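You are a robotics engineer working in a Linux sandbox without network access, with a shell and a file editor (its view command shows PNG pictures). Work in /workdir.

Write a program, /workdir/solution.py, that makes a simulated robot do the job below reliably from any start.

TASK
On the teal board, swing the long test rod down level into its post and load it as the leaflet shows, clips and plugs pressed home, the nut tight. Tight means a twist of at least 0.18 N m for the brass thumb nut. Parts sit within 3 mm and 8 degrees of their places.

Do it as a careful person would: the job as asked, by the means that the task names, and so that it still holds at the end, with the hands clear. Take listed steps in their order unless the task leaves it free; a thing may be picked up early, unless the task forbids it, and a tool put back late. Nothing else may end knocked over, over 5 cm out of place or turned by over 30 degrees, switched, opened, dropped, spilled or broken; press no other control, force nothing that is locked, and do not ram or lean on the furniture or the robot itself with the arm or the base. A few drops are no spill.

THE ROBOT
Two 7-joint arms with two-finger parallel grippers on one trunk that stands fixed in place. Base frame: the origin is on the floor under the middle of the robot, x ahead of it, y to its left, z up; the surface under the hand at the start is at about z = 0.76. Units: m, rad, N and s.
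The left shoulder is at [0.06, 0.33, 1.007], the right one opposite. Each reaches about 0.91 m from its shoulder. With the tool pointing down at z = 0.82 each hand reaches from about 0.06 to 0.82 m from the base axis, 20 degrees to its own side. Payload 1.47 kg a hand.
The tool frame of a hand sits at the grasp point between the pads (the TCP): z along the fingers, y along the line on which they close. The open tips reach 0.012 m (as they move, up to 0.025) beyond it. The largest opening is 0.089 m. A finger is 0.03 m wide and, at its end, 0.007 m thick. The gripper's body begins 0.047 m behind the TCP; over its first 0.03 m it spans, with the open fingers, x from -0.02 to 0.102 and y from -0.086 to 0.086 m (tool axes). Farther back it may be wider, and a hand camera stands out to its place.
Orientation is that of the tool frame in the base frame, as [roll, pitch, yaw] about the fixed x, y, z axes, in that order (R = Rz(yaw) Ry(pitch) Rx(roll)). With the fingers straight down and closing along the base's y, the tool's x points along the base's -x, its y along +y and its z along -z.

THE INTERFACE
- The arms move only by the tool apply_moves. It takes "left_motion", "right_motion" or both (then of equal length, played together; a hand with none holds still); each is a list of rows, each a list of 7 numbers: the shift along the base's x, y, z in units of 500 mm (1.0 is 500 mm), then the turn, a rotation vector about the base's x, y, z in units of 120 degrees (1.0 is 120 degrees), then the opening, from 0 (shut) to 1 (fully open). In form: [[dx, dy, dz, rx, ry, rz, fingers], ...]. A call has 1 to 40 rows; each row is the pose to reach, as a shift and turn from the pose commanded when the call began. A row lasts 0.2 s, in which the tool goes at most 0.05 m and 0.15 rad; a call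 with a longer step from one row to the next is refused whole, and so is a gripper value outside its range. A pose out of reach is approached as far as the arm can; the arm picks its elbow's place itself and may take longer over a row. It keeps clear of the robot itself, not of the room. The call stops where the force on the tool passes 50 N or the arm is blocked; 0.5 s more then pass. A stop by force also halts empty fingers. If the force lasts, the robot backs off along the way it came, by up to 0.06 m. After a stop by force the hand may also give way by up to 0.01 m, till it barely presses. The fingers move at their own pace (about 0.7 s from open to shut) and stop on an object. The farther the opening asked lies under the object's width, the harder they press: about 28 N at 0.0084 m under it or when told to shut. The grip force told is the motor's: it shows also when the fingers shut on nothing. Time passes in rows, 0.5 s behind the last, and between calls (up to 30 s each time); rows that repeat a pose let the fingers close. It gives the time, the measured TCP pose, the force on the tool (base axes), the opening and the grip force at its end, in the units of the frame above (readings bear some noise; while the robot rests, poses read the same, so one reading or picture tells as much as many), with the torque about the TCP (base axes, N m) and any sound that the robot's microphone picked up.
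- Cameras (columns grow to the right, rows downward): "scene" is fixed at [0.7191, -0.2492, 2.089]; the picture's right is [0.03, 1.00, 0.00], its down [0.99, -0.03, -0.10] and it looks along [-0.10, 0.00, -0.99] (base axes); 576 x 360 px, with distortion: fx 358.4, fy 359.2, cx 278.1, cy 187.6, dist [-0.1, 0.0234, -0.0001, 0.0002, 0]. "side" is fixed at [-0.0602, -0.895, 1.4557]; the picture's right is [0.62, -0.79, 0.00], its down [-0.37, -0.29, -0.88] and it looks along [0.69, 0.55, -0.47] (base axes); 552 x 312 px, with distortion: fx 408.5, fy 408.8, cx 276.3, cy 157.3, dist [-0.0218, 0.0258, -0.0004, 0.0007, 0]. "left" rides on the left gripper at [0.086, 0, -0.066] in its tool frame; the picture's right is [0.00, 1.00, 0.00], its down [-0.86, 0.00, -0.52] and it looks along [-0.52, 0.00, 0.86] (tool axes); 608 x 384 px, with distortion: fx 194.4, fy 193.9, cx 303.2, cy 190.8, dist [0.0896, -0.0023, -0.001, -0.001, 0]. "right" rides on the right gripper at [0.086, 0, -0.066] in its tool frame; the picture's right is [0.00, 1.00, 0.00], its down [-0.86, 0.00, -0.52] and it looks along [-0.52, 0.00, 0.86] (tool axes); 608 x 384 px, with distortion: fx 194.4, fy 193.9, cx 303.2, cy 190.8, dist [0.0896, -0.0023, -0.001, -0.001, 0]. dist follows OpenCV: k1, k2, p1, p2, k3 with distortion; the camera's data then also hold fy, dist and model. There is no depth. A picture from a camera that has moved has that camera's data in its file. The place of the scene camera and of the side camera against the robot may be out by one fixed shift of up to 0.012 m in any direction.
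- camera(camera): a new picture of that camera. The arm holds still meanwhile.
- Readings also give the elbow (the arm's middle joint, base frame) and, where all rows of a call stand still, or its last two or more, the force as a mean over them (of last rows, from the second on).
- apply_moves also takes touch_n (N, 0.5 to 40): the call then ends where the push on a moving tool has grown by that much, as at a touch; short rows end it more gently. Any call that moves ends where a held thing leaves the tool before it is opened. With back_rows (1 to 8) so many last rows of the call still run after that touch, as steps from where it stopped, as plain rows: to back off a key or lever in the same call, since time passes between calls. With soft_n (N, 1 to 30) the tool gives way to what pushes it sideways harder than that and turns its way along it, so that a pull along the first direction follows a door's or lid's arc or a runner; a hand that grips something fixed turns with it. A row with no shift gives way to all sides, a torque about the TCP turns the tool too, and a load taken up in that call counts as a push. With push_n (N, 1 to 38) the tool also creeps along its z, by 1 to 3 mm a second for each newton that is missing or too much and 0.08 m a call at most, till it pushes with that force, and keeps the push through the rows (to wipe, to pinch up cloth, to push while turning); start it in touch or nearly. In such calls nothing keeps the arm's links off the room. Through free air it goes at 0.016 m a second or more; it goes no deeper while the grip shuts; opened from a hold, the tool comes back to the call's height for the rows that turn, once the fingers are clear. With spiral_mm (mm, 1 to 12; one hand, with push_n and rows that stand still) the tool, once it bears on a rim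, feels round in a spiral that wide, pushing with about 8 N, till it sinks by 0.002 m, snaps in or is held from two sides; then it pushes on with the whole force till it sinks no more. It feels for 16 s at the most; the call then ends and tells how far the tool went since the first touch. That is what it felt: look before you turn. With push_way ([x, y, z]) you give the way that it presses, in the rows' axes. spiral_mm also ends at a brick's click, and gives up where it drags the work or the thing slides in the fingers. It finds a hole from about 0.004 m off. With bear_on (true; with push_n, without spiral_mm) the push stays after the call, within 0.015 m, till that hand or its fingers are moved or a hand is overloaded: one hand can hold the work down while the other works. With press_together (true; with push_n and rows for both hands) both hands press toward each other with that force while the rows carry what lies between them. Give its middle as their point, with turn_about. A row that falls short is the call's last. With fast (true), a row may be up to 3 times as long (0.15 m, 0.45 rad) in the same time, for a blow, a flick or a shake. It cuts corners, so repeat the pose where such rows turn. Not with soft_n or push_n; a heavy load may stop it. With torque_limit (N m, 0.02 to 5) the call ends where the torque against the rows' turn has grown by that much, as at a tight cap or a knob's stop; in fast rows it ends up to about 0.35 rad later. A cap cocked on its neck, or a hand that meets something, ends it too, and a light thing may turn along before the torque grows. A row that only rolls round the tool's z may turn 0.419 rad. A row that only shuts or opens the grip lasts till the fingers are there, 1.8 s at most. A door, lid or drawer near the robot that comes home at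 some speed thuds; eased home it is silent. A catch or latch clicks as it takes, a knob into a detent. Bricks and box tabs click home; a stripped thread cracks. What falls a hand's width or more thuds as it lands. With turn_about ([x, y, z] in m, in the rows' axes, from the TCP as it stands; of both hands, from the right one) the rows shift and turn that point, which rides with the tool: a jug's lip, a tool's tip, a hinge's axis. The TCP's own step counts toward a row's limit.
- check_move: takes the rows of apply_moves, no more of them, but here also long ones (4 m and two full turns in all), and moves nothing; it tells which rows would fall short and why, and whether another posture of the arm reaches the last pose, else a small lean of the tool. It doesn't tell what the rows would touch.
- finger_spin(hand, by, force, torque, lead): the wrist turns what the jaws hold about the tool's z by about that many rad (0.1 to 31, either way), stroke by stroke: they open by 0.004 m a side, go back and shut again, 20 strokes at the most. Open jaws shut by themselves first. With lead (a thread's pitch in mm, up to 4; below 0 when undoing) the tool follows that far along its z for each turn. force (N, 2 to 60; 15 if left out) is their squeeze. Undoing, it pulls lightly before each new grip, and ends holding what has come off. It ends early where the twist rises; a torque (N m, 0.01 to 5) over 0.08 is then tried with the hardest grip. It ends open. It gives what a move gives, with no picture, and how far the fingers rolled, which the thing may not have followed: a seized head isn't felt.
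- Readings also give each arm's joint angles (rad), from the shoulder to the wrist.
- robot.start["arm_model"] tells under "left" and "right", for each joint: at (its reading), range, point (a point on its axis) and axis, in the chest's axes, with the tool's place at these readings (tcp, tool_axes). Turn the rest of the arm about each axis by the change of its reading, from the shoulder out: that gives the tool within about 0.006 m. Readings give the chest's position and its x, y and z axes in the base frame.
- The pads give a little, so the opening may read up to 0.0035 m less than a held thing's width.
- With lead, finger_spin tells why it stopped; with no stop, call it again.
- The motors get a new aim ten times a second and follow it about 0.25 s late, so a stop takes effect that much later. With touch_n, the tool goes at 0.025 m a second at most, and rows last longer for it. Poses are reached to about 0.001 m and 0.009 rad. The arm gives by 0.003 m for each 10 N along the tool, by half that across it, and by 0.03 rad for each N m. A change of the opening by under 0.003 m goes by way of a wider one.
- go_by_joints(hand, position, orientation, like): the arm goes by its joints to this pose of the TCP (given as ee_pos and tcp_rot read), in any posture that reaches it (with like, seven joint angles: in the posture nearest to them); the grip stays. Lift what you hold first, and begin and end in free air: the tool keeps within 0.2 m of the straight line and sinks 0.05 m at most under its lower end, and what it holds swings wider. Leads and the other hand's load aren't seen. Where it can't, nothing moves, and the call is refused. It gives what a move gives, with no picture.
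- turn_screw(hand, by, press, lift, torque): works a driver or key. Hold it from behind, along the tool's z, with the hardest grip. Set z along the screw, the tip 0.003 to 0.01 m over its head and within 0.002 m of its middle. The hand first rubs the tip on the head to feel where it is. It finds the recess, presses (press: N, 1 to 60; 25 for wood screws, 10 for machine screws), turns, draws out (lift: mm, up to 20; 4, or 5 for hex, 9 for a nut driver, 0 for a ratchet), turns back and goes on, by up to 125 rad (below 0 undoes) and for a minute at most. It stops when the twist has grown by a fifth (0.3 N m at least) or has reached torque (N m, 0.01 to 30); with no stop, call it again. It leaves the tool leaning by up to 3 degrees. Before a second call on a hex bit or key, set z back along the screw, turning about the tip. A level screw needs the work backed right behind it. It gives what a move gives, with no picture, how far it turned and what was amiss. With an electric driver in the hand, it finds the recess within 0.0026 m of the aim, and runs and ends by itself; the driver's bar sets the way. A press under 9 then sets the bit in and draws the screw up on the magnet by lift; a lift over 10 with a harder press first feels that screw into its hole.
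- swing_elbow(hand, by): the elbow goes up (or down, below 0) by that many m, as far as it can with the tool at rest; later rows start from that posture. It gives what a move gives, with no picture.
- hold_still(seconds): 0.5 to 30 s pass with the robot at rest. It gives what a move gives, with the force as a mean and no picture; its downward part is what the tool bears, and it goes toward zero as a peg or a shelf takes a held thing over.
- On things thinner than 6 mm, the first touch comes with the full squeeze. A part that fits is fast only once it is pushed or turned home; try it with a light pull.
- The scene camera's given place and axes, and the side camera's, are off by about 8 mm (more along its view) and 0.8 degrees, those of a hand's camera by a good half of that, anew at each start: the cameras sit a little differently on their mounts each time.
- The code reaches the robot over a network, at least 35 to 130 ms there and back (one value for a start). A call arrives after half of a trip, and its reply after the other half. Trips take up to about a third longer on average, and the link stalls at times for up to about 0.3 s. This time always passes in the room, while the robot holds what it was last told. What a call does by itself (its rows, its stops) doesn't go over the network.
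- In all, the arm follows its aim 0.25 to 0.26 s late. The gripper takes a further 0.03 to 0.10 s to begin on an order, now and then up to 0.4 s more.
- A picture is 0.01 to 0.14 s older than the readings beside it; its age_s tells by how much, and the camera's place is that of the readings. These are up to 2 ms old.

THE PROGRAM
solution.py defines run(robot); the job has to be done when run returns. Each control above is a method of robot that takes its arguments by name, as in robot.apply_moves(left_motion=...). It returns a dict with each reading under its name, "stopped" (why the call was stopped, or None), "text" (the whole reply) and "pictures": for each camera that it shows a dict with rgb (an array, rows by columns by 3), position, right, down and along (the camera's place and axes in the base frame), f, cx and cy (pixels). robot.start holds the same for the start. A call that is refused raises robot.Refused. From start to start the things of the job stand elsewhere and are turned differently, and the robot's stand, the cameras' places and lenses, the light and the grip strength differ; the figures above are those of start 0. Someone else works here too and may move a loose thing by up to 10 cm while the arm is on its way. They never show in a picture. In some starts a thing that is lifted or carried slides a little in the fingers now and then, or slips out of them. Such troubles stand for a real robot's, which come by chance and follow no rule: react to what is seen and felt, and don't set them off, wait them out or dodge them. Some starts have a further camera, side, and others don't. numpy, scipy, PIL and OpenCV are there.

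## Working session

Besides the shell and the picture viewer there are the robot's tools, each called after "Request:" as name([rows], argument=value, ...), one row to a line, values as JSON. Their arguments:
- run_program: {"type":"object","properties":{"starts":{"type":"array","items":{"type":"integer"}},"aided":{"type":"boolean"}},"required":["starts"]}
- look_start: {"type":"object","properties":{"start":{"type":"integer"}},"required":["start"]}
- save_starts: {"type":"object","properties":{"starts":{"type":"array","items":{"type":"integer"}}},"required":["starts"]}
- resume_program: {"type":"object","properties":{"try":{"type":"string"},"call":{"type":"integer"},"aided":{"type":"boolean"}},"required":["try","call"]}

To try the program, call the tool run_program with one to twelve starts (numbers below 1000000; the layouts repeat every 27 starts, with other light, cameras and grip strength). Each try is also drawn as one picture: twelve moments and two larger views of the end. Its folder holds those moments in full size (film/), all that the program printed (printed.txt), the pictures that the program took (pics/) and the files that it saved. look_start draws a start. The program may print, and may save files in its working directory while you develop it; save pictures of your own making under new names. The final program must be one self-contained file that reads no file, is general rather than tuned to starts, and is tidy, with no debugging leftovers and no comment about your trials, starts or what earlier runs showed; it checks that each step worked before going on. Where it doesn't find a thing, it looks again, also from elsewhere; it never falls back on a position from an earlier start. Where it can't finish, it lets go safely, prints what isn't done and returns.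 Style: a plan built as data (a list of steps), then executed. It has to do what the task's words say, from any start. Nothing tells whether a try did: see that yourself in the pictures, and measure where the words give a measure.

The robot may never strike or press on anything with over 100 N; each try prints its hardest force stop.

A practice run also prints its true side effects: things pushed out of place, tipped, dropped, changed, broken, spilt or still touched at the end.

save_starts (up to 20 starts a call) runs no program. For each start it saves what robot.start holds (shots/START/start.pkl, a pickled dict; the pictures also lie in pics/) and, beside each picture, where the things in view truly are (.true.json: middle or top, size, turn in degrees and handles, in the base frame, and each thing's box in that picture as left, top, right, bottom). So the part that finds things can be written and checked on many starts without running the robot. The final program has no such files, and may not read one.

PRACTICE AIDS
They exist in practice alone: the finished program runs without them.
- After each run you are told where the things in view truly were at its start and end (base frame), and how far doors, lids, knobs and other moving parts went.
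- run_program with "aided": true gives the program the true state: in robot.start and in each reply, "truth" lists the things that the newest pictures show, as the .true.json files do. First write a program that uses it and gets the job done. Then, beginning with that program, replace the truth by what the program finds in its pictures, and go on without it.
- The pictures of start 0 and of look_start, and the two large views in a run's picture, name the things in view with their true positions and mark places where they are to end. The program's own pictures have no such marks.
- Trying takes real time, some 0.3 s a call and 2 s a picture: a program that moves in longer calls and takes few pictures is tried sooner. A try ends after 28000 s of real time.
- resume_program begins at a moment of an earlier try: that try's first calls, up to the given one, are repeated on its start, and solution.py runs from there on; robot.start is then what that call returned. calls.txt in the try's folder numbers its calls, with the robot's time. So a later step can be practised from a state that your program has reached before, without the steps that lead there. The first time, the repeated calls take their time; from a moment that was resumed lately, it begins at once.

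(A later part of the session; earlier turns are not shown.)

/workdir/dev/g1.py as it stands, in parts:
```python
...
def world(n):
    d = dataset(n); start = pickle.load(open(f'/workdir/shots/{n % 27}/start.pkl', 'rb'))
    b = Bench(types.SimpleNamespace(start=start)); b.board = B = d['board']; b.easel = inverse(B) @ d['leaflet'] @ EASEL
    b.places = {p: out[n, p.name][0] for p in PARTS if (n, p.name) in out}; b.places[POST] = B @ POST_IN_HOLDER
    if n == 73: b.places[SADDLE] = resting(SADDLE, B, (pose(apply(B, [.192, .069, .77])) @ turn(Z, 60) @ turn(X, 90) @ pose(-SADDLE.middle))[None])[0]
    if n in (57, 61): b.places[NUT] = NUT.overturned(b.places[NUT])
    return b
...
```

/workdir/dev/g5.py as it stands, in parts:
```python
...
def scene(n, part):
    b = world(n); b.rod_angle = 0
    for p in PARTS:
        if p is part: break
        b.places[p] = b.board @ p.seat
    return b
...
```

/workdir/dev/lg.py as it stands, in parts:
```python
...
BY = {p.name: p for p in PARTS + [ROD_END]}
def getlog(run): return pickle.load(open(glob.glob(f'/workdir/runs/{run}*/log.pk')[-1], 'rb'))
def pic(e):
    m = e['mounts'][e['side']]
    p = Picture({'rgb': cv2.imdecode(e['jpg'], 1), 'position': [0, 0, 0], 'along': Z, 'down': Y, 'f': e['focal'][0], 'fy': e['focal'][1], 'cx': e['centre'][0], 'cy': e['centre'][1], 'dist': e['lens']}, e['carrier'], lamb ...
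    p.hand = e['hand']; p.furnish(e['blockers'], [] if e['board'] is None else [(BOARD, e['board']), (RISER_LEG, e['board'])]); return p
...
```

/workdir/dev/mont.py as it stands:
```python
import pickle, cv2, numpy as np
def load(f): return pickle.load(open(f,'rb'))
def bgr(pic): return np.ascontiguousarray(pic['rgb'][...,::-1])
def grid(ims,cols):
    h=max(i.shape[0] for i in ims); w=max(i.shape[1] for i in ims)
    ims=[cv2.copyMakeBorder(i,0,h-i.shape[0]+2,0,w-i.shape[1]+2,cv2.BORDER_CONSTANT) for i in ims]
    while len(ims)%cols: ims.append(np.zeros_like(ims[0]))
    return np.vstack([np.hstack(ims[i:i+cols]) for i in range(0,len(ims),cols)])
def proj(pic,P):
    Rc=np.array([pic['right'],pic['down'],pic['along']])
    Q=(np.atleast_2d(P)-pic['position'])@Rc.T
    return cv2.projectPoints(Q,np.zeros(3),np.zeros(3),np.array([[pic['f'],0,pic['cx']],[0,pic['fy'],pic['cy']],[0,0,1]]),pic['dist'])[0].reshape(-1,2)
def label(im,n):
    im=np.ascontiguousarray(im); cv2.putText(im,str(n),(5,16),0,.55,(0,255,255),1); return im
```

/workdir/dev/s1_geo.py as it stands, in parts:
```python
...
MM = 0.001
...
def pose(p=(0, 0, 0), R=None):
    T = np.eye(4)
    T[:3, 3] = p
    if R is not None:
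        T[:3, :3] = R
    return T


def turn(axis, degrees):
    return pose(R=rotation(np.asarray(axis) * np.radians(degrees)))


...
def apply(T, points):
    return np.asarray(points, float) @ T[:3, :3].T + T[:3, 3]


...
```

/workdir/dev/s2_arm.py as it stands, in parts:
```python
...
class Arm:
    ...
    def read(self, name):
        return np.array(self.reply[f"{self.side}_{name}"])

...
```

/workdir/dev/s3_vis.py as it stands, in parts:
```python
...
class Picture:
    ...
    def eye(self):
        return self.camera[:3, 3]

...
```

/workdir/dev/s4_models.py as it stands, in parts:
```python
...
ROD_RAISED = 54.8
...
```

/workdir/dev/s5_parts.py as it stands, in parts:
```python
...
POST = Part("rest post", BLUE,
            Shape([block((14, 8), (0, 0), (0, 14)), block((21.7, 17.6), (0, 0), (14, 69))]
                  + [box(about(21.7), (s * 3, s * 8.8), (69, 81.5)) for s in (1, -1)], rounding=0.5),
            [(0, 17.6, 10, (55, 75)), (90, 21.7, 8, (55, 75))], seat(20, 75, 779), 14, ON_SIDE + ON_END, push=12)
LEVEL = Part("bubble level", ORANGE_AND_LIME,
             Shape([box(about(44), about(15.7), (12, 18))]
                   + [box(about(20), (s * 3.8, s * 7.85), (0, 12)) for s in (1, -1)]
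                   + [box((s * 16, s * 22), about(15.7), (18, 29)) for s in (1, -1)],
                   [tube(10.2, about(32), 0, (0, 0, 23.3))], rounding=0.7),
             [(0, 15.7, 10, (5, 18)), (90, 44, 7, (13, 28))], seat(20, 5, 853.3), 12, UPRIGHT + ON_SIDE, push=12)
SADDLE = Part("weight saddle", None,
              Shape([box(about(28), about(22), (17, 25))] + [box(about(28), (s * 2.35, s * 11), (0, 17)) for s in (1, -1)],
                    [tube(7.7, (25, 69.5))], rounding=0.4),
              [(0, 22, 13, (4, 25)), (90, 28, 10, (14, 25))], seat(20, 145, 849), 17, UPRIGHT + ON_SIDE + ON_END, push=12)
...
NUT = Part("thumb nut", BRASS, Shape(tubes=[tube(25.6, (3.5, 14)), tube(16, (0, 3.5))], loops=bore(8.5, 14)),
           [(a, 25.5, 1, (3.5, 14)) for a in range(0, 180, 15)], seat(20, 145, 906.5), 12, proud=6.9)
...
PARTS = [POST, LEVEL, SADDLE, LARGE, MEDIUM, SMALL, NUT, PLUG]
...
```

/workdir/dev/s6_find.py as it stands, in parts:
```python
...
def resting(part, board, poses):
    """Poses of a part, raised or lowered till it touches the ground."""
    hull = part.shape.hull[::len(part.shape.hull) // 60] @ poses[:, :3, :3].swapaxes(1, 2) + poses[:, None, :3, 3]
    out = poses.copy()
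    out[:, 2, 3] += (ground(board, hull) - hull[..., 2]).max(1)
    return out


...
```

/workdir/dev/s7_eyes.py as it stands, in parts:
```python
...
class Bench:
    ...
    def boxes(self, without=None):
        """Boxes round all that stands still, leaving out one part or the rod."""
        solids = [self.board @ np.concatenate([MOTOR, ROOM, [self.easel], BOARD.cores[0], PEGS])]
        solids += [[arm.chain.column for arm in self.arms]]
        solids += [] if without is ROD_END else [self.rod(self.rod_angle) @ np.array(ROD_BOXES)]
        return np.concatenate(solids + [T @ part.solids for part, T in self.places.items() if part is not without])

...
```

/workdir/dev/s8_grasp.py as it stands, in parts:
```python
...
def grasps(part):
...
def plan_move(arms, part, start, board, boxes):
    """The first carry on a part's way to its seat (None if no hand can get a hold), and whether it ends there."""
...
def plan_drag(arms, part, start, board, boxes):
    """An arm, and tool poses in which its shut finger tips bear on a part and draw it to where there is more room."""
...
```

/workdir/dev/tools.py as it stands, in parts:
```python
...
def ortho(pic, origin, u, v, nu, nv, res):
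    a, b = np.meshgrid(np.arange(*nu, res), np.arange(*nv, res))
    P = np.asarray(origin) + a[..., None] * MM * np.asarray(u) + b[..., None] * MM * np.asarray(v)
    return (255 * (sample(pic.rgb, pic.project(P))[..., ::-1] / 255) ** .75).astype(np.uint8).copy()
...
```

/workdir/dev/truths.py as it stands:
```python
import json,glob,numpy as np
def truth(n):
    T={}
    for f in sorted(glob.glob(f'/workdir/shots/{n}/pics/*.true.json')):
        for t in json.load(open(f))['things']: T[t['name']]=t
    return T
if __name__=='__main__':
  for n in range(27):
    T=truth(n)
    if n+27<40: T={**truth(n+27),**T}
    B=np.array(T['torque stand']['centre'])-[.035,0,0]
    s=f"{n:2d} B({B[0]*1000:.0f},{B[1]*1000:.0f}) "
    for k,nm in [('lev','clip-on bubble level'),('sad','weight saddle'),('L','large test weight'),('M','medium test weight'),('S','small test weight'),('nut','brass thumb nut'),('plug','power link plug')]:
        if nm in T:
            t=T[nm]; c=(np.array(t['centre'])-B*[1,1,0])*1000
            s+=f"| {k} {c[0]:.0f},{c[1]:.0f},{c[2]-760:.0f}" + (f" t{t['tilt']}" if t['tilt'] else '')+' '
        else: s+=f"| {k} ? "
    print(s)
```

```bash
cd /workdir; sed -n '/done: put the small/,$p' runs/015_start110/printed.txt | sed 's/the commanded pose.*//' | grep -v confirm | cut -c1-170 | head -60; python3 dev/truths.py | cut -c1-250 | head -30
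```

```text
done: put the small weight on it
  [564 #257 p54] inspect thumb nut [  56. -303.  780.] tilt 6 -> [  56. -303.  779.] tilt 0 1.04,1.23 TRUE-est [ 0.4  0.3 -0. ] tilt -0
  [564 #257 p54] plan  right 1.4 (0, 0, 0, 7) direct
  [590 #270 p57] hold moved 0.1 1.11 w25.1 TRUE-est [ 0.5 -0.1  0.7] tilt -0
  [595 #271 p57] right {} F [-0.5  0.1  2.5] w0.1 [ -19. -238.  922.] tilt 10 | stopped in row 10 (right hand): the held thing left the tool; 
trouble (put the thumb nut on the pin): the right hand was stopped on its way: stopped in row 10 (right hand): the held thing left the tool; 
  [613 #278 p60] inspect thumb nut [ -19. -238.  780.] tilt 10 -> [  32. -312.  779.] tilt 180 0.93,0.87 TRUE-est [-0.3  0.4 -0. ] tilt +0
  [613 #278 p60] plan  right 1.6 (0, -180, 0, 3.5) stage [-88.  40. 779.] tilt 180
  [640 #294 p63] hold moved 0.5 0.99 w26.0 TRUE-est [-0.2 -0.5  0.7] tilt +0
  [654 #300 p64] hold moved 0.0 0.85 w25.5 TRUE-est [-0.6 -0.2  0.6] tilt -1
  [662 #305 p64] right {'touch_n': 3} F [-0.5 -0.5 -0.4] w25.5 [-88.  39. 779.] tilt 180 | stopped in row 4 (right hand): the force on the tool changed by as much as was 
  [684 #314 p66] inspect thumb nut [-88.  39. 779.] tilt 180 -> [-88.  39. 779.] tilt 180 0.93,1.00 TRUE-est [-0.2 -0.  -0. ] tilt +0
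  [684 #314 p66] plan  left 1.6 (0, -180, 0, 3.5) stage [-88.   0. 779.] tilt 180
  [716 #331 p69] hold moved 0.9 0.92 w25.3 TRUE-est [-0.5  0.4  1.2] tilt +0
  [728 #337 p70] hold moved 0.3 0.86 w25.3 TRUE-est [-0.7 -0.3  0.3] tilt +0
  [735 #342 p70] left {'touch_n': 3} F [ 0.9 -0.4  0.5] w25.3 [-88.   0. 779.] tilt 180 | stopped in row 5 (left hand): the force on the tool changed by as much as was as
  [750 #349 p72] inspect thumb nut [-88.   0. 779.] tilt 180 -> [-89.   1. 779.] tilt 180 0.89,0.89 TRUE-est [ 0.8 -0.5 -0. ] tilt +0
  [750 #349 p72] plan  left 1.6 (0, -180, 0, 3.5) stage [-88.  40. 779.] tilt 180
  [776 #364 p75] hold moved 0.6 0.91 w25.6 TRUE-est [ 0.3  0.1 -0. ] tilt +0
  [785 #370 p76] hold moved 0.0 0.88 w25.6 TRUE-est [ 0.8 -0.2  0.1] tilt +1
  [793 #375 p76] left {'touch_n': 3} F [-0.2  0.   1.7] w25.6 [-88.  41. 779.] tilt 180 | stopped in row 5 (left hand): the force on the tool changed by as much as was as
  [808 #382 p78] inspect thumb nut [-88.  41. 779.] tilt 180 -> [-88.  41. 779.] tilt 180 0.89,0.94 TRUE-est [ 0.2 -0.3 -0. ] tilt +0
  [808 #382 p78] plan  left 1.6 (0, -180, 0, 3.5) stage [-88.   0. 779.] tilt 180
  [840 #399 p81] hold moved 0.7 1.02 w25.2 TRUE-est [ 0.2 -0.4  0.5] tilt +0
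  [843 #400 p81] left {} F [-0.5 -0.4 -0.6] w0.0 [-99.  25. 812.] tilt 180 | stopped in row 8 (left hand): the held thing left the tool; 
trouble (put the thumb nut on the pin): the left hand was stopped on its way: stopped in row 8 (left hand): the held thing left the tool; 
  [854 #405 p83] inspect thumb nut [-99.  25. 779.] tilt 180 -> [-91.  38. 779.] tilt 180 0.90,0.87 TRUE-est [ 0.4  0.3 -0. ] tilt +0
  [854 #405 p83] plan  right 1.6 (0, -180, 0, 3.5) stage [-88.  -0. 779.] tilt 180
  [884 #419 p86] hold moved 0.8 0.80 w25.3 TRUE-est [-1.1 -0.4  1.1] tilt +0
  [895 #425 p87] hold moved 0.0 0.78 w25.3 TRUE-est [-0.1  0.1  0.5] tilt +0
  [902 #430 p87] right {'touch_n': 3} F [-0.2 -0.3  0.6] w25.3 [-88.   0. 780.] tilt 180 | stopped in row 5 (right hand): the force on the tool changed by as much as was 
  [917 #437 p89] inspect thumb nut [-88.   0. 780.] tilt 180 -> [-89.  -0. 779.] tilt 180 0.92,0.92 TRUE-est [ 0.   0.5 -0. ] tilt +0
  [917 #437 p89] plan  right 1.6 (0, -180, 0, 3.5) stage [-88.  40. 779.] tilt 180
  [944 #451 p92] hold moved 0.3 0.82 w26.2 TRUE-est [-0.4 -0.4  0.3] tilt -1
  [949 #452 p92] right {} F [ 0.2 -0.3 -0.4] w0.0 [-88.  41. 794.] tilt 180 | stopped in row 18 (right hand): the held thing left the tool; 
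trouble (put the thumb nut on the pin): the right hand was stopped on its way: stopped in row 18 (right hand): the held thing left the tool; 
  [962 #458 p94] inspect thumb nut [-88.  41. 779.] tilt 180 -> [-90.  33. 779.] tilt 180 0.88,0.92 TRUE-est [ 0.8 -0.4 -0. ] tilt +0
  [962 #458 p94] plan  left 1.6 (0, -180, 0, 2) stage [-88.   0. 779.] tilt 180
  [995 #475 p97] hold moved 0.5 0.92 w25.5 TRUE-est [0.8 0.3 0.4] tilt +0
  [1005 #481 p98] hold moved 0.1 0.96 w25.5 TRUE-est [-0.1  0.2  0.8] tilt +0
  [1012 #486 p98] left {'touch_n': 3} F [0.1 0.5 0.9] w25.5 [-88.   0. 779.] tilt 180 | stopped in row 5 (left hand): the force on the tool changed by as much as was aske
  [1026 #493 p100] inspect thumb nut [-88.   0. 779.] tilt 180 -> [-89.   0. 779.] tilt 180 0.88,0.90 TRUE-est [ 0.8  0.1 -0. ] tilt +0
  [1026 #493 p100] plan  left 1.7 (0, -180, 0, 3.5) stage [-88.  40. 779.] tilt 180
  [1057 #510 p103] hold moved 0.3 1.03 w25.5 TRUE-est [ 0.4  0.7 -0.1] tilt +0
  [1070 #516 p104] hold moved 0.2 0.93 w25.5 TRUE-est [ 1.  -0.4  0.4] tilt +0
  [1077 #521 p104] left {'touch_n': 3} F [-0.5  0.  -0.2] w25.5 [-88.  41. 779.] tilt 180 | stopped in row 4 (left hand): the force on the tool changed by as much as was 
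  [1092 #528 p106] inspect thumb nut [-88.  41. 779.] tilt 180 -> [-88.  40. 780.] tilt 177 0.94,0.96 TRUE-est [ 0.6  0.3 -0.9] tilt +3
  [1092 #528 p106] plan  right 1.8 (0, -180, 0, 2) stage [-88.  -0. 780.] tilt 177
  [1120 #541 p109] hold moved 0.3 0.89 w25.4 TRUE-est [-0.5 -0.2  0.2] tilt +3
  [1131 #547 p110] hold moved 0.0 0.95 w25.4 TRUE-est [-1.  -0.2  0.8] tilt -3
  [1139 #552 p110] right {'touch_n': 3} F [0.1 0.6 0.4] w25.4 [-87.   0. 780.] tilt 177 | stopped in row 4 (right hand): the force on the tool changed by as much as was a
  [1154 #559 p112] inspect thumb nut [-87.   0. 780.] tilt 177 -> [-87.   0. 779.] tilt 180 0.92,0.88 TRUE-est [-0.4  0.2 -0. ] tilt +0
  [1154 #559 p112] plan  right 1.6 (0, -180, 0, 3.5) stage [-88.  40. 779.] tilt 180
  [1185 #576 p115] hold moved 0.5 0.83 w26.2 TRUE-est [0.3 0.1 0.5] tilt +1
  [1189 #577 p115] right {} F [ 0.6  0.1 -0.7] w0.0 [-87.  32. 831.] tilt 180 | stopped in row 11 (right hand): the held thing left the tool; 
trouble (put the thumb nut on the pin): the right hand was stopped on its way: stopped in row 11 (right hand): the held thing left the tool; 
  [1206 #583 p117] inspect thumb nut [-87.  32. 779.] tilt 180 -> [-83.  21. 779.] tilt 180 0.88,1.00 TRUE-est [ 0.2 -0.  -0. ] tilt +0
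  [1206 #583 p117] plan  left 1.6 (0, -180, 0, 3.5) stage [-88.  -0. 779.] tilt 180
trouble (put the thumb nut on the pin): the thumb nut slipped out of the fingers
NOT DONE: put the thumb nut on the pin; tighten the thumb nut; press the power plug into its socket
 0 B(545,-30) | lev 64,-284,26 | sad 82,347,35 | L -123,-13,18 | M 122,280,17 | S 35,327,17 | nut -152,-172,10 t25 | plug -139,-277,18 t90 
 1 B(495,-30) | lev 115,-282,26 | sad 136,229,47 | L 39,320,18 | M -42,364,5 | S -79,-2,17 | nut -149,144,12 t56 | plug 39,-349,14 t90 
 2 B(495,20) | lev -112,-47,26 | sad 57,328,47 | L -11,294,18 | M -91,99,17 | S -103,297,17 | nut 56,-303,19 | plug 75,-223,18 t90 
 3 B(445,20) | lev -158,-233,14 | sad -126,17,47 | L 6,296,18 | M -153,224,12 t22 | S -110,313,17 | nut -111,-339,12 t52 | plug 142,-139,19 t117 
 4 B(445,-30) | lev -156,114,14 | sad -124,313,47 | L 43,378,6 | M -124,238,17 | S -83,-80,17 | nut -70,-32,19 | plug -131,-340,14 t94 
 5 B(495,-130) | lev -69,-316,26 | sad -5,281,47 | L 109,307,18 | M -106,336,15 t30 | S -144,241,15 t51 | nut -117,-264,19 | plug 28,-336,18 
 6 B(495,-30) | lev -45,-375,8 t90 | sad 204,-5,11 t90 | L -106,222,18 | M -129,-36,17 | S 104,288,17 | nut -158,45,7 | plug -67,-105,20 t79 
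 7 B(495,-80) | lev -77,-43,26 | sad -99,285,47 | L -123,144,18 | M -16,342,13 t23 | S 99,303,17 | nut 152,-53,13 t90 | plug -119,-311,18 t90 
 8 B(545,70) | lev -120,-28,26 | sad 146,392,11 t90 | L -111,33,18 | M -129,273,17 | S -10,377,5 | nut -85,-132,19 | plug 54,-313,18 t90 
 9 B(545,70) | lev 65,-322,26 | sad -104,277,47 | L 95,258,18 | M -153,-14,12 t22 | S -157,230,5 | nut -24,-286,19 | plug -98,-76,18 t90 
10 B(545,-30) | lev 116,-308,26 | sad 32,319,47 | L 102,262,18 | M -99,-71,17 | S -102,304,17 | nut -130,72,19 | plug -158,8,18 
11 B(545,-80) | lev -66,-363,8 t90 | sad -37,242,47 | L -104,4,18 | M -18,375,5 | S -155,-112,5 | nut -138,221,19 | plug 56,-354,18 
12 B(495,-30) | lev -84,124,26 | sad -122,276,47 | L -2,375,6 | M 126,282,17 | S -145,-215,14 t45 | nut -100,23,19 | plug 9,-360,18 
13 B(495,-80) | lev 23,-325,26 | sad -59,357,35 | L 119,269,18 | M -138,173,17 | S -57,246,17 | nut -149,-57,12 t52 | plug -108,-135,18 t90 
14 B(545,20) | lev -125,38,26 | sad 129,307,47 | L -24,294,18 | M -124,287,17 | S -134,102,17 | nut -152,-309,13 t90 | plug -33,-333,18 t116 
15 B(445,-30) | lev -86,56,26 | sad -37,398,11 t90 | L -103,313,18 | M -82,212,17 | S -120,131,17 | nut -134,-133,19 | plug -112,-258,18 t90 
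16 B(495,-130) | lev 179,-15,22 t90 | sad 125,276,47 | L -89,231,18 | M -150,207,13 t25 | S -145,-141,14 t48 | nut -75,-1,19 | plug 118,-289,18 t90 
17 B(545,-80) | lev -100,-260,26 | sad -45,385,11 t90 | L 26,306,18 | M 120,278,17 | S -139,22,17 | nut -160,-41,7 | plug 69,-223,18 t90 
18 B(545,20) | lev -25,-278,26 | sad -121,270,47 | L -93,140,18 | M 83,368,5 | S -147,-29,13 t37 | nut -95,64,19 | plug 71,-242,18 t90 
19 B(495,-80) | lev 44,-352,8 t90 | sad 192,69,11 t90 | L 12,285,18 | M -152,-16,13 t23 | S -150,288,12 t31 | nut -76,-294,19 | plug 137,-191,19 t78 
20 B(495,-80) | lev -129,-93,26 | sad -59,223,47 | L -117,79,18 | M 23,324,17 | S -85,-30,17 | nut 110,-267,19 | plug -105,-278,18 t90 
21 B(545,-80) | lev -21,-272,26 | sad 136,-22,47 | L -123,309,18 | M -139,87,17 | S -146,232,13 t40 | nut 67,-309,19 | plug -92,-61,18 t90 
22 B(595,-80) | lev 28,-354,14 | sad 83,231,47 | L -64,367,6 | M 89,342,13 t23 | S -110,271,17 | nut 106,-224,19 | plug -15,-294,18 t90 
23 B(495,70) | lev 127,-271,26 | sad 123,264,47 | L -144,250,17 t26 | M 48,302,17 | S -117,154,17 | nut -130,-45,19 | plug -3,-271,18 t90 
24 B(595,-80) | lev -94,6,26 | sad -42,325,47 | L 84,341,14 t19 | M -126,244,17 | S -74,-133,17 | nut 149,17,12 t50 | plug 101,-270,18 t90 
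25 B(495,-130) | lev -143,-347,8 t90 | sad 130,285,47 | L 28,376,6 | M -149,85,13 t26 | S -94,199,17 | nut 58,-347,7 | plug 63,-308,18 t90 
26 B(545,70) | lev -153,-301,14 | sad -5,238,47 | L -91,276,18 | M -113,206,17 | S -104,41,17 | nut -98,-318,19 | plug 110,-271,18 t90 
```

```bash
cd /workdir; cat dev/g5.py dev/lg.py dev/sub.py; sed -n 1,30p dev/g1.py
```

```text
exec(open('/workdir/dev/g1.py').read().split("if __name__")[0])
CASES = [(56, PLUG), (57, PLUG), (58, PLUG), (60, SADDLE), (61, NUT), (70, LEVEL), (71, PLUG), (73, LEVEL), (73, SADDLE), (73, PLUG), (78, PLUG), (59, PLUG)]
def scene(n, part):
    b = world(n); b.rod_angle = 0
    for p in PARTS:
        if p is part: break
        b.places[p] = b.board @ p.seat
    return b
if __name__ == '__main__':
  for n, part in CASES[int(sys.argv[1])::2]:
    b = scene(n, part); T = b.places[part]; boxes = b.boxes(part); P = apply(T, part.shape.hull); rng = np.random.default_rng(0); t0 = time.time()
    c = P.mean(0)
    for mode in ('pinch', 'touch'):
        res = []
        for k in range(6000):
            yaw, lean, roll = rng.uniform(0, 360), rng.uniform(-80, 80), rng.normal(0, 10 if mode == 'pinch' else 30)
            R = attitude(yaw, lean) @ turn(X, roll); L = apply(inverse(R), P)
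            if mode == 'pinch':
                x0 = L[:, 0].mean() + rng.uniform(-.018, .018); inx = abs(L[:, 0] - x0) < .0155
                if inx.sum() < 10: continue
                tip = L[inx, 2].min() + rng.uniform(.006, .028); ins = inx & (L[:, 2] < tip)
                core = (abs(L[:, 0] - x0) < .013) & (L[:, 2] < tip - .003)
                if core.sum() < .2 * len(L): continue
                w = np.ptp(L[ins, 1]); y0 = (L[ins, 1].max() + L[ins, 1].min()) / 2
                if w > .06 or np.ptp(L[core, 1]) < w - .002: continue
                tool = R @ pose([x0, y0, tip - tip_reach(w)]); hands = [hand_boxes(w), hand_boxes(w + .008)]
            else:
                top = P[P[:, 2] > P[:, 2].max() - .003]; q = top[rng.integers(len(top))] * .6 + top.mean(0) * .4
                corners = np.array([[sx * .0155, sy * .0073, tip_reach(0)] for sx, sy in SIGNS]) @ R[:3, :3].T
                tool = pose(q - corners[np.argmin(corners[:, 2])]) @ R; hands = [hand_boxes(0)]; w = 0
            g = np.min([gaps(tool @ h, boxes, .015).min(1) for h in hands], 0)
            score = min(g[:2].min() + .002, g[2:].min())
            if score > -.004: res.append((score, yaw, lean, roll, w, tool))
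        res.sort(key=lambda r: -r[0]); txt = []
        for r in res[:60]:
            for arm in b.arms:
                if strain(arm, r[5], -r[5][:3, 2], boxes) < 9: txt.append('%s %.1f(y%.0f l%.0f r%.0f w%.0f)' % (arm.side[0], r[0] * 1000, *r[1:4], r[4] * 1000)); break
            if len(txt) > 2: break
        print(n % 27, part.name[-6:], mode, sum(r[0] > .003 for r in res), 'best %.1f' % (res[0][0] * 1000) if res else '', *txt, flush=True)
"""lg.py RUN n n n ... : crops of logged pictures with their last fit -> view/a.png"""
exec(open('/workdir/dev/tools.py').read())
np.set_printoptions(precision=2, suppress=True, linewidth=200)
BY = {p.name: p for p in PARTS + [ROD_END]}
def getlog(run): return pickle.load(open(glob.glob(f'/workdir/runs/{run}*/log.pk')[-1], 'rb'))
def pic(e):
    m = e['mounts'][e['side']]
    p = Picture({'rgb': cv2.imdecode(e['jpg'], 1), 'position': [0, 0, 0], 'along': Z, 'down': Y, 'f': e['focal'][0], 'fy': e['focal'][1], 'cx': e['centre'][0], 'cy': e['centre'][1], 'dist': e['lens']}, e['carrier'], lambda: m)
    p.hand = e['hand']; p.furnish(e['blockers'], [] if e['board'] is None else [(BOARD, e['board']), (RISER_LEG, e['board'])]); return p
def bench(e, layout):
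    start = pickle.load(open(f'/workdir/shots/{layout % 27}/start.pkl', 'rb'))
    f = Fitter(types.SimpleNamespace(start=start)); f.board, f.easel, f.rod_angle, f.places = e['board'], e['easel'], e['rod'], {BY[n]: T for n, T in e['places'].items()}
    for a in f.arms:
        f.mounts[a], a.order, a.reply = e['mounts'][a.side], e['order'][a.side], e['reply'][a.side]; h = e['hold'][a.side]; a.hold = h and Hold(BY[h[0]], h[1], h[2], len(h) > 3 and h[3])
    return f
if __name__ == '__main__':
    L = getlog(sys.argv[1]); ims = []; full = sys.argv[2] == 'full'
    for n in sys.argv[2 + full:]:
        e = L[int(n) - 1]; p = pic(e); fits = [(BY[f[0]], f[1]) for f in e['fits'][-1:]]
        if full or not fits: ims.append(label(draw(p, [(q.shape, T) for q, T in fits], zoom=1 if full else .5, size=None), f'p{n}')); continue
        part, T = fits[0]; c = apply(T, part.middle); size = int(np.clip(2.6 * np.linalg.norm(part.shape.hull - part.middle, axis=1).max() * 194 / np.linalg.norm(p.eye - c) * 1.15, 60, 300))
        ims += [label(draw(p, it, c, (size, size), zoom=300 / size), f'p{n} {e["fits"][-1][2]:.2f}') for it in ([], [(part.shape, T)])]
    cv2.imwrite('/workdir/view/a.png', grid(ims, 3 if full else 6))
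def sub(f, a, b, n=1):
    s = open(f'/workdir/dev/{f}.py').read(); assert s.count(a) >= 1, (f, a); open(f'/workdir/dev/{f}.py', 'w').write(s.replace(a, b, n))
def between(f, a, b, new):
    s = open(f'/workdir/dev/{f}.py').read(); i = s.index(a); j = s.index(b, i) if b else len(s); open(f'/workdir/dev/{f}.py', 'w').write(s[:i] + new + s[j:])
exec(open('/workdir/dev/data.py').read())
import time
out = {**pickle.load(open('/workdir/dev/closea.pk', 'rb')), **pickle.load(open('/workdir/dev/closeb.pk', 'rb'))}
def world(n):
    d = dataset(n); start = pickle.load(open(f'/workdir/shots/{n % 27}/start.pkl', 'rb'))
    b = Bench(types.SimpleNamespace(start=start)); b.board = B = d['board']; b.easel = inverse(B) @ d['leaflet'] @ EASEL
    b.places = {p: out[n, p.name][0] for p in PARTS if (n, p.name) in out}; b.places[POST] = B @ POST_IN_HOLDER
    if n == 73: b.places[SADDLE] = resting(SADDLE, B, (pose(apply(B, [.192, .069, .77])) @ turn(Z, 60) @ turn(X, 90) @ pose(-SADDLE.middle))[None])[0]
    if n in (57, 61): b.places[NUT] = NUT.overturned(b.places[NUT])
    return b
if __name__ == '__main__':
  for n in [int(a) for a in sys.argv[1:]] or ALL:
    b = world(n); B = b.board; line = f'{n % 27:2d}'; t0 = time.time()
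    for part in PARTS:
        b.rod_angle = 54.8 if part is POST else 0
        if part in b.places:
            T = b.places[part]; tilt = np.degrees(np.arccos(min(1, T[2, 2]))); txt = ''
            for k in range(4):
                try: c, last = plan_move(b.arms, part, T, B, b.boxes(part))
                except Trouble: txt += ' NONE!!'; break
                txt += f' {c.arm.side[0]}{c.cost:.1f}({c.grasp.kind[0]},{c.grasp.kind[1]})'; T = c.goal
                if last: break
            else: txt += ' LOOP!!'
            if k or 'NONE' in txt or c.cost > 3.5: line += f' | {part.name.split()[-1 if "weight" not in part.name[3:] else 0][:3]} t{tilt:.0f}' + txt
        b.places[part] = B @ part.seat
    print(line, f'{time.time() - t0:.0f}s', flush=True)
```

```bash
cd /workdir; sed -n '/done: tighten/,$p' runs/015_start124/printed.txt | sed 's/the commanded pose.*//' | cut -c1-200 | head -24; echo; sed -n '/inspect power plug/,$p' runs/015_start109/printed.txt | sed 's/the commanded pose.*//' | grep -v confirm | cut -c1-170 | head -30; echo; sed -n '/done: put the large/,$p' runs/015_start127/printed.txt | sed 's/the commanded pose.*//' | cut -c1-170 | head -12
```

```text
done: tighten the thumb nut
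  [1305 #417 p75] inspect power plug [ 118. -289.  780.] tilt 95 -> [ 118. -289.  778.] tilt 90 1.20,1.02 TRUE-est [-0.1  0.4  0.1] tilt -0
  [1305 #417 p75] plan  right 4.7 (270, -75, 5, 0) stage [-88.   0. 778.] tilt 90
  [1321 #420 p76] confirm 1.10
  [1335 #429 p77] confirm 
trouble (press the power plug into its socket): the fingers shut to 0 mm instead of 28
  [1360 #441 p80] inspect power plug [ 118. -289.  778.] tilt 90 -> [  79. -234.  778.] tilt 90 1.17,0.92 TRUE-est [-0.1  0.4  0.1] tilt -0
  [1360 #441 p80] drag right [-30.61 -73.91] z [ 0.2   0.37 -0.91]
  [1381 #444 p81] confirm 1.03
  [1392 #450 p81] right {'touch_n': 4} F [-0.4 -0.6 -0.1] w0.1 [  71.82 -228.63  813.1 ] | stopped in row 6 (right hand): the force on the tool changed by as much as was asked; 
  [1421 #460 p84] inspect power plug [  48. -306.  778.] tilt 90 -> [  79. -234.  778.] tilt 90 0.96,1.20 TRUE-est [0.1 0.8 0.1] tilt -0
  [1421 #460 p84] drag right [-30.61 -73.91] z [ 0.2   0.37 -0.91]
  [1445 #464 p85] confirm 1.02
  [1456 #470 p85] right {'touch_n': 4} F [-0.8 -0.5  0.7] w0.2 [  72.22 -229.13  813.  ] | stopped in row 8 (right hand): the force on the tool changed by as much as was asked; 
  [1483 #480 p88] inspect power plug [  46. -308.  778.] tilt 90 -> [  79. -234.  778.] tilt 90 0.97,1.20 TRUE-est [0.2 0.1 0.1] tilt -0
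  [1483 #480 p88] drag right [-30.61 -73.91] z [ 0.2   0.37 -0.91]
  [1508 #483 p89] confirm 1.02
  [1519 #489 p89] right {'touch_n': 4} F [0.1 0.8 0.7] w0.0 [  70.72 -228.23  812.9 ] | stopped in row 6 (right hand): the force on the tool changed by as much as was asked; 
  [1548 #499 p92] inspect power plug [  48. -308.  778.] tilt 90 -> [  79. -234.  778.] tilt 90 1.00,1.21 TRUE-est [ 0.1 -0.   0.1] tilt -0
  [1548 #499 p92] drag right [-30.61 -73.91] z [ 0.2   0.37 -0.91]
  [1570 #502 p93] confirm 1.03
  [1581 #508 p93] right {'touch_n': 4} F [ 0.3 -0.4  0.1] w0.2 [  70.72 -229.23  813.2 ] | stopped in row 7 (right hand): the force on the tool changed by as much as was asked; 
  [1609 #518 p96] inspect power plug [  48. -309.  778.] tilt 90 -> [  79. -234.  778.] tilt 90 1.03,1.21 TRUE-est [0.2 0.1 0.1] tilt +0
  [1609 #518 p96] drag right [-30.61 -73.91] z [ 0.2   0.37 -0.91]

  [928 #355 p70] inspect power plug [  39. -349.  774.] tilt 92 -> [  39. -349.  773.] tilt 90 0.88,0.84 TRUE-est [ 0.7 -0.3  0.6] tilt +0
  [928 #355 p70] plan  right 3.0 (180, 90, 0, 0) stage [-88.  40. 785.] tilt 90
  [953 #369 p73] hold moved 0.1 1.08 w12.9 TRUE-est [ 0.9 -0.2 -1.1] tilt +0
  [967 #375 p74] hold moved 0.2 1.24 w12.9 TRUE-est [ 1.3 -0.3 -0.4] tilt -0
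  [974 #380 p74] right {'touch_n': 3} F [0.3 0.5 0.3] w12.9 [-89.  40. 785.] tilt 90 | stopped in row 5 (right hand): the force on the tool changed by as much as was aske
  [990 #387 p76] inspect power plug [-89.  40. 785.] tilt 90 -> [-88.  41. 785.] tilt 90 1.15,0.80 TRUE-est [0.3 0.8 0.6] tilt +0
  [990 #387 p76] plan  right 6.5 (180, 75, 0, 2) direct
  [1019 #403 p79] hold moved 0.6 1.24 w13.4 TRUE-est [0.5 0.1 0.3] tilt +0
  [1029 #404 p79] right {} F [0.1 0.1 0. ] w0.0 seat+[-0.15  0.93 18.41] a0.4 | stopped in row 31 (right hand): the held thing left the tool; 
trouble (press the power plug into its socket): the right hand was stopped on its way: stopped in row 31 (right hand): the held thing left the tool; 
  [1056 #413 p82] inspect power plug seat+[-0.15  0.93 -2.34] a0.4 -> [ -78. -104.  778.] tilt 0 1.23,1.00 TRUE-est [ 0.6 -0.5 12.4] tilt +180
  [1056 #413 p82] plan  left 1.7 (90, -15, 0, 7) direct
  [1086 #428 p85] hold moved 8.9 1.16 w28.0 TRUE-est [-3.5  0.3 -9.4] tilt +153
trouble (press the power plug into its socket): the power plug sits badly in the fingers
  [1115 #438 p87] inspect power plug [-88.  40. 780.] tilt 26 -> [-87.  41. 778.] tilt 1 1.38,1.07 TRUE-est [-0.5 -1.  12.1] tilt +179
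  [1115 #438 p87] plan  left 1.6 (90, -15, 0, 7) direct
  [1149 #455 p90] hold moved 9.4 1.20 w28.3 TRUE-est [ -1.9  -0.6 -10.2] tilt +152
trouble (press the power plug into its socket): the power plug sits badly in the fingers
  [1177 #465 p92] inspect power plug [-89.  40. 779.] tilt 28 -> [-89.  40. 778.] tilt 1 1.37,1.05 TRUE-est [-0.8 -0.5 12.1] tilt +179
  [1177 #465 p92] plan  left 1.6 (90, -15, 0, 7) direct
  [1210 #482 p95] hold moved 8.7 1.14 w28.1 TRUE-est [ -1.9   0.2 -11. ] tilt +153
trouble (press the power plug into its socket): the power plug sits badly in the fingers
  [1238 #492 p97] inspect power plug [-89.  41. 780.] tilt 26 -> [-89.  41. 790.] tilt 180 1.03,0.89 TRUE-est [ 0.3 -1.2  0.4] tilt +0
  [1238 #492 p97] plan  left 0.8 (270, -180, 0, 7) stage [-88.   0. 790.] tilt 180
  [1294 #509 p100] hold moved 1.1 0.78 w27.7 TRUE-est [-0.2  0.2  0.4] tilt +1
  [1304 #515 p101] hold moved 0.3 0.84 w27.7 TRUE-est [ 0.3 -0.6  0.9] tilt -0
  [1312 #520 p101] left {'touch_n': 3} F [-0.2  1.   1.3] w27.7 [-88.  -0. 791.] tilt 180 | stopped in row 4 (left hand): the force on the tool changed by as much as was 
  [1327 #527 p103] inspect power plug [-88.  -0. 791.] tilt 180 -> [-88.   0. 790.] tilt 180 0.80,1.02 TRUE-est [ 0.3 -0.3  0.4] tilt +0
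  [1327 #527 p103] plan  left 0.9 (270, -180, 0, 7) stage [-88.  40. 790.] tilt 180
  [1378 #543 p106] hold moved 1.5 0.84 w28.1 TRUE-est [0.2 0.1 1.4] tilt +0

done: put the large weight on the saddle
  [676 #302 p56] inspect medium weight [-153.  -16.  773.] tilt 23 -> [-153.  -16.  772.] tilt 23 1.23,1.27 TRUE-est [0.5 0.1 0.7] tilt +0
  [676 #302 p56] plan  left 2.1 (0, 0, 0, 2) direct
  [694 #306 p57] confirm 1.23
  [709 #316 p58] confirm 1.23
  [713 #319 p59] hold moved 0.5 1.10 w38.5 TRUE-est [ 1.  -0.6 -0.2] tilt +0
  [716 #320 p59] left {} F [ 1.1  1.5 -0.1] w0.1 [-28.  77. 905.] tilt 14 | heard: thud / stopped in row 8 (left hand): the held thing left the tool; 
trouble (put the medium weight on it): the left hand was stopped on its way: stopped in row 8 (left hand): the held thing left the tool; 
  [721 #323 p60] inspect medium weight [-28.  77. 788.] tilt 14 -> False 1.10,0.28 TRUE-est [-258.7  -13.6 -736.6] tilt -14
  [817 #353 p71] inspect medium weight [  52. -165.  797.] tilt 56 -> False 0.83,0.07 TRUE-est [-339.4  228.3 -746.4] tilt -56
  [844 #360 p74] inspect medium weight [ 129. -187.  786.] tilt 38 -> False 0.76,0.20 TRUE-est [-416.1  250.  -735.5] tilt -38
  [941 #389 p84] inspect medium weight [ 139. -186.  780.] tilt 164 -> False 0.95,0.16 TRUE-est [-426.1  249.7 -729.4] tilt -164
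```

```bash
cd /workdir; grep -h "inspect .* weight " runs/015_start128/printed.txt runs/015_start112/printed.txt | cut -c1-100; grep -h "inspect weight saddle" runs/015_start*/printed.txt | cut -c1-140; cat dev/tools.py | head -40
```

```text
  [372 #166 p37] inspect large weight [-117.   79.  779.] tilt 2 -> [-117.   79.  778.] tilt 0 1.10,
  [444 #202 p44] inspect medium weight [ 23. 324. 779.] tilt 5 -> [ 23. 324. 777.] tilt 0 1.34,1.25 
  [525 #241 p51] inspect small weight [-85. -30. 778.] tilt 4 -> [-85. -30. 777.] tilt 0 1.11,1.13 T
  [520 #196 p51] inspect large weight [ 43. 377. 767.] tilt 177 -> [ 43. 378. 766.] tilt 0 0.74,0.74
  [590 #231 p58] inspect medium weight [-124.  239.  778.] tilt 2 -> [-124.  239.  777.] tilt 0 1.42
  [660 #265 p65] inspect small weight [-83. -79. 779.] tilt 7 -> [-83. -80. 777.] tilt 0 1.15,1.25 T
  [311 #126 p26] inspect weight saddle [136. 229. 807.] tilt 0 -> [136. 229. 807.] tilt 0 1.06,0.96 TRUE-est [ 0.2 -0.4  0.3] tilt -0
  [298 #120 p26] inspect weight saddle [ 57. 328. 807.] tilt 0 -> [ 57. 328. 807.] tilt 0 1.15,1.21 TRUE-est [-0.   0.7  0.3] tilt -0
  [306 #122 p27] inspect weight saddle [  51. -187.  789.] tilt 90 -> False 1.09,0.00 TRUE-est [-174.9  499.9   18.1] tilt -90
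  [339 #132 p32] inspect weight saddle [ 107. -162.  787.] tilt 99 -> False 1.38,0.44 TRUE-est [-231.3  475.5   19.8] tilt -99
  [355 #136 p34] inspect weight saddle [ 108. -129.  787.] tilt 98 -> False 0.97,0.32 TRUE-est [-231.7  442.    20.2] tilt -98
  [424 #158 p42] inspect weight saddle [  50. -187.  789.] tilt 103 -> False 0.94,0.40 TRUE-est [-173.8  500.7   17.6] tilt -103
  [445 #162 p44] inspect weight saddle [-124.  313.  807.] tilt 0 -> [-124.  313.  807.] tilt 0 0.98,1.21 TRUE-est [0.  0.2 0.3] tilt -0
  [296 #121 p26] inspect weight saddle [ -5. 282. 807.] tilt 2 -> [ -6. 282. 807.] tilt 0 1.28,1.25 TRUE-est [ 0.4 -0.3  0.3] tilt -0
  [300 #123 p26] inspect weight saddle [203.  -4. 772.] tilt 89 -> [203.  -4. 771.] tilt 90 1.32,0.87 TRUE-est [ 1.3 -0.6  0.1] tilt -0
  [372 #156 p30] inspect weight saddle [-87.  40. 783.] tilt 90 -> [-87.  40. 783.] tilt 90 1.43,1.16 TRUE-est [0.6 0.6 0.1] tilt +0
  [474 #205 p39] inspect weight saddle [-88.  40. 786.] tilt 90 -> [-89.  40. 783.] tilt 90 1.30,1.33 TRUE-est [0.3 0.5 0.1] tilt -0
  [551 #239 p45] inspect weight saddle [-87.   1. 806.] tilt 0 -> [-88.   1. 807.] tilt 0 1.14,1.30 TRUE-est [1.4 0.2 0.3] tilt -0
  [466 #188 p38] inspect weight saddle [-99. 285. 807.] tilt 2 -> [-99. 285. 806.] tilt 0 1.31,1.39 TRUE-est [ 0.2 -0.   1.2] tilt -0
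  [437 #193 p36] inspect weight saddle [125. 276. 807.] tilt 0 -> [125. 276. 805.] tilt 0 1.14,1.37 TRUE-est [-0.1  0.4  1.8] tilt -0
  [362 #151 p30] inspect weight saddle [191.  70. 771.] tilt 91 -> [191.  69. 769.] tilt 90 1.33,0.92 TRUE-est [0.7 0.2 1.5] tilt +0
  [437 #184 p34] inspect weight saddle [-87.   1. 782.] tilt 90 -> [-89.  -0. 783.] tilt 90 1.17,1.23 TRUE-est [0.1 0.3 0.1] tilt +0
  [527 #227 p42] inspect weight saddle [-88.   2. 806.] tilt 0 -> [-89.   1. 807.] tilt 0 1.18,1.12 TRUE-est [ 0.5 -0.1  0.3] tilt -0
  [301 #129 p30] inspect weight saddle [-59. 223. 807.] tilt 0 -> [-59. 223. 806.] tilt 0 1.13,1.27 TRUE-est [ 0.  -0.3  1.4] tilt -0
  [460 #195 p42] inspect weight saddle [ 83. 231. 807.] tilt 1 -> [ 83. 231. 805.] tilt 0 1.06,1.01 TRUE-est [-0.1  0.   1.5] tilt -0
  [283 #119 p26] inspect weight saddle [184. 408. 794.] tilt 49 -> [205. 419. 780.] tilt 82 0.85,0.58 TRUE-est [-247.   -94.3   26.6] tilt -
import sys, pickle, numpy as np, cv2, types, glob, os
sys.path.insert(0, '/workdir/dev')
from mont import load, bgr, grid, label
for f in ['s1_geo', 's2_arm', 's3_vis', 's4_models', 's5_parts', 's6_find', 's7_eyes', 's8_grasp', 's9_work']:
    if os.path.exists(f'/workdir/dev/{f}.py'): exec(open(f'/workdir/dev/{f}.py').read())
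def draw(pic, items, centre=None, size=None, zoom=2, gamma=.75, flip=True):
    h, w = pic.rgb.shape[:2]
    if centre is None: c = np.array([(w - 1) / 2, (h - 1) / 2]); size = (w, h)
    else: c = pic.project(np.array(centre))
    s = -1 if flip else 1
    W, H = int(size[0] * zoom), int(size[1] * zoom)
    M = np.array([[s * zoom, 0, (W - 1) / 2 - s * zoom * c[0]], [0, s * zoom, (H - 1) / 2 - s * zoom * c[1]]])
    im = cv2.warpAffine((255 * (pic.rgb[..., ::-1] / 255) ** gamma).astype(np.uint8), M, (W, H), flags=cv2.INTER_CUBIC)
    for shape, T in items:
        _, at, _, rim = contour(pic, shape, T, not getattr(shape, 'own', False))
        for p, r in zip(at @ M[:, :2].T + M[:, 2], rim):
            cv2.circle(im, tuple(int(v) for v in np.round(p * 16)), 12, (255, 0, 255) if r else (0, 255, 255), -1, cv2.LINE_AA, 4)
    return im
def ortho(pic, origin, u, v, nu, nv, res):
    a, b = np.meshgrid(np.arange(*nu, res), np.arange(*nv, res))
    P = np.asarray(origin) + a[..., None] * MM * np.asarray(u) + b[..., None] * MM * np.asarray(v)
    return (255 * (sample(pic.rgb, pic.project(P))[..., ::-1] / 255) ** .75).astype(np.uint8).copy()
def ruled(im, nu, nv, res, step):
    im = im.copy()
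    for a in np.arange(np.ceil(nu[0] / step) * step, max(nu), step):
        x = int(round((a - nu[0]) / res)); im[::4, min(x, im.shape[1] - 1)] = (0, 0, 255); cv2.putText(im, f'{a:g}', (x + 2, 10), 0, .35, (0, 255, 255))
    for b in np.arange(np.ceil(nv[0] / step) * step, max(nv), step):
        y = int(round((b - nv[0]) / res)); im[min(y, im.shape[0] - 1), ::4] = (0, 0, 255); cv2.putText(im, f'{b:g}', (0, y - 2), 0, .35, (0, 255, 255))
    return im
```

```bash
cd /workdir; cat > dev/w1.py <<'E'
exec(open('/workdir/dev/lg.py').read().split("if __name__")[0])
ims = []
for run in ['015_start128', '015_start112', '015_start130', '015_start124']:
    L = getlog(run); seen = {}
    for e in L:
        if e['subject'] in ('large weight', 'medium weight', 'small weight') and e['fits'] and seen.get(e['subject'], 0) < 2:
            seen[e['subject']] = seen.get(e['subject'], 0) + 1
            part, T = BY[e['fits'][-1][0]], e['fits'][-1][1]; h = part.shape.hull[:, 2].max()
            ims.append(label(ortho(pic(e), apply(T, [0, 0, h]), T[:3, 0], -T[:3, 1], (-30, 30), (-30, 30), .3), run[-3:] + ' p%d' % e['n']))
cv2.imwrite('/workdir/view/a.png', grid(ims, 6))
E
python3 dev/w1.py
```

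```text
(no output)
```

View /workdir/view/a.png

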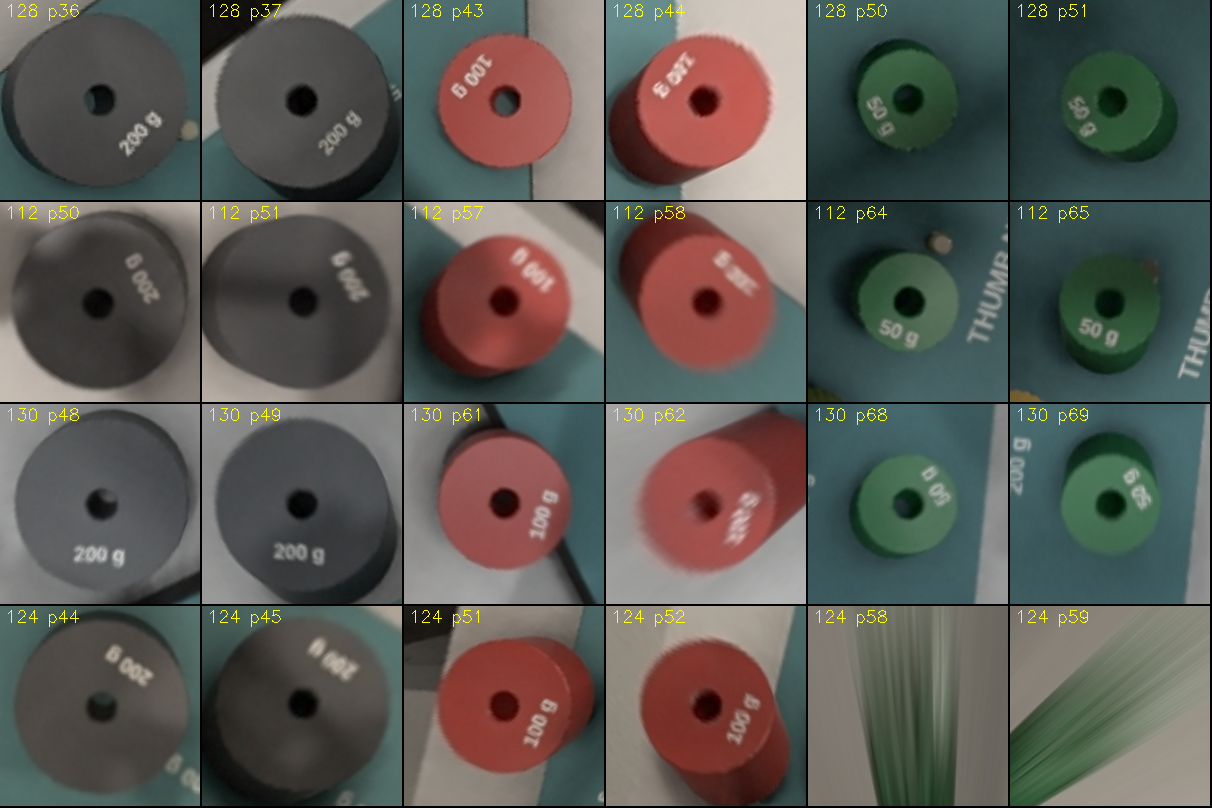

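```bash
cd /workdir
cat > dev/g9.py <<'E'
exec(open('/workdir/dev/g5.py').read().split("if __name__")[0])
import resource
def lying(b, part, x, y, yaw, rest): return resting(part, b.board, (pose(apply(b.board, [x * MM, y * MM, .77])) @ turn(Z, yaw) @ rest @ pose(-part.middle))[None])[0]
if __name__ == '__main__':
  for n, part, T in [(54, LEVEL, (123, -210, 20, np.eye(4))), (61, NUT, None), (78, SADDLE, (205, 419, 30, turn(X, 90)))]:
    b = scene(n, part)
    if T: b.places[part] = lying(b, part, *T)
    t0 = time.time(); c, d = plan_move(b.arms, part, b.places[part], b.board, b.boxes(part)); print(part.name, len(grasps(part)), c and c.cost, d, '%.1fs' % (time.time() - t0), resource.getrusage(0).ru_maxrss // 1000)
    if c is None:
        t0 = time.time()
        try: r = plan_drag(b.arms, part, b.places[part], b.board, b.boxes(part))
        except Trouble as e: r = e
        print('  drag', type(r), '%.1fs' % (time.time() - t0), resource.getrusage(0).ru_maxrss // 1000)
E
python3 dev/g9.py
```

```text
Traceback (most recent call last):
  File "/workdir/dev/g9.py", line 1, in <module>
    exec(open('/workdir/dev/g5.py').read().split("if __name__")[0])
    ~~~~^^^^^^^^^^^^^^^^^^^^^^^^^^^^^^^^^^^^^^^^^^^^^^^^^^^^^^^^^^^
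  File "<string>", line 1
    exec(open('/workdir/dev/g1.py').read().split("
                                                 ^
SyntaxError: unterminated string literal (detected at line 1)
```

```bash
cd /workdir; cat > dev/gw.py <<'E'
exec(open('/workdir/dev/g1.py').read().split("if __name__")[0])
import resource
def scene(n, part):
    b = world(n); b.rod_angle = 0 if part is not POST else ROD_RAISED
    for p in PARTS:
        if p is part: break
        b.places[p] = b.board @ p.seat
    return b
def lying(b, part, x, y, yaw, rest): return resting(part, b.board, (pose(apply(b.board, [x * MM, y * MM, .77])) @ turn(Z, yaw) @ rest @ pose(-part.middle))[None])[0]
def mem(): return resource.getrusage(0).ru_maxrss // 1000
E
cat > dev/g9.py <<'E'
exec(open('/workdir/dev/gw.py').read())
print(mem())
for n, part, T in [(54, LEVEL, (123, -210, 20, np.eye(4))), (61, NUT, None), (78, SADDLE, (205, 419, 30, turn(X, 90)))]:
    b = scene(n, part)
    if T: b.places[part] = lying(b, part, *T)
    t0 = time.time(); c, d = plan_move(b.arms, part, b.places[part], b.board, b.boxes(part)); print(part.name, len(grasps(part)), c and c.cost, d, '%.1fs' % (time.time() - t0), mem())
    if c is None:
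        t0 = time.time()
        try: r = plan_drag(b.arms, part, b.places[part], b.board, b.boxes(part))
        except Trouble as e: r = e
        print('  drag', type(r), '%.1fs' % (time.time() - t0), mem())
E
python3 dev/g9.py
```

```text
85
bubble level 5568 None False 7.1s 225
  drag <class 'tuple'> 5.2s 1708
thumb nut 33552 None False 13.1s 1708
  drag <class 'tuple'> 7.2s 2387
weight saddle 5464 None False 4.4s 2387
  drag <class '__main__.Trouble'> 4.0s 2387
```

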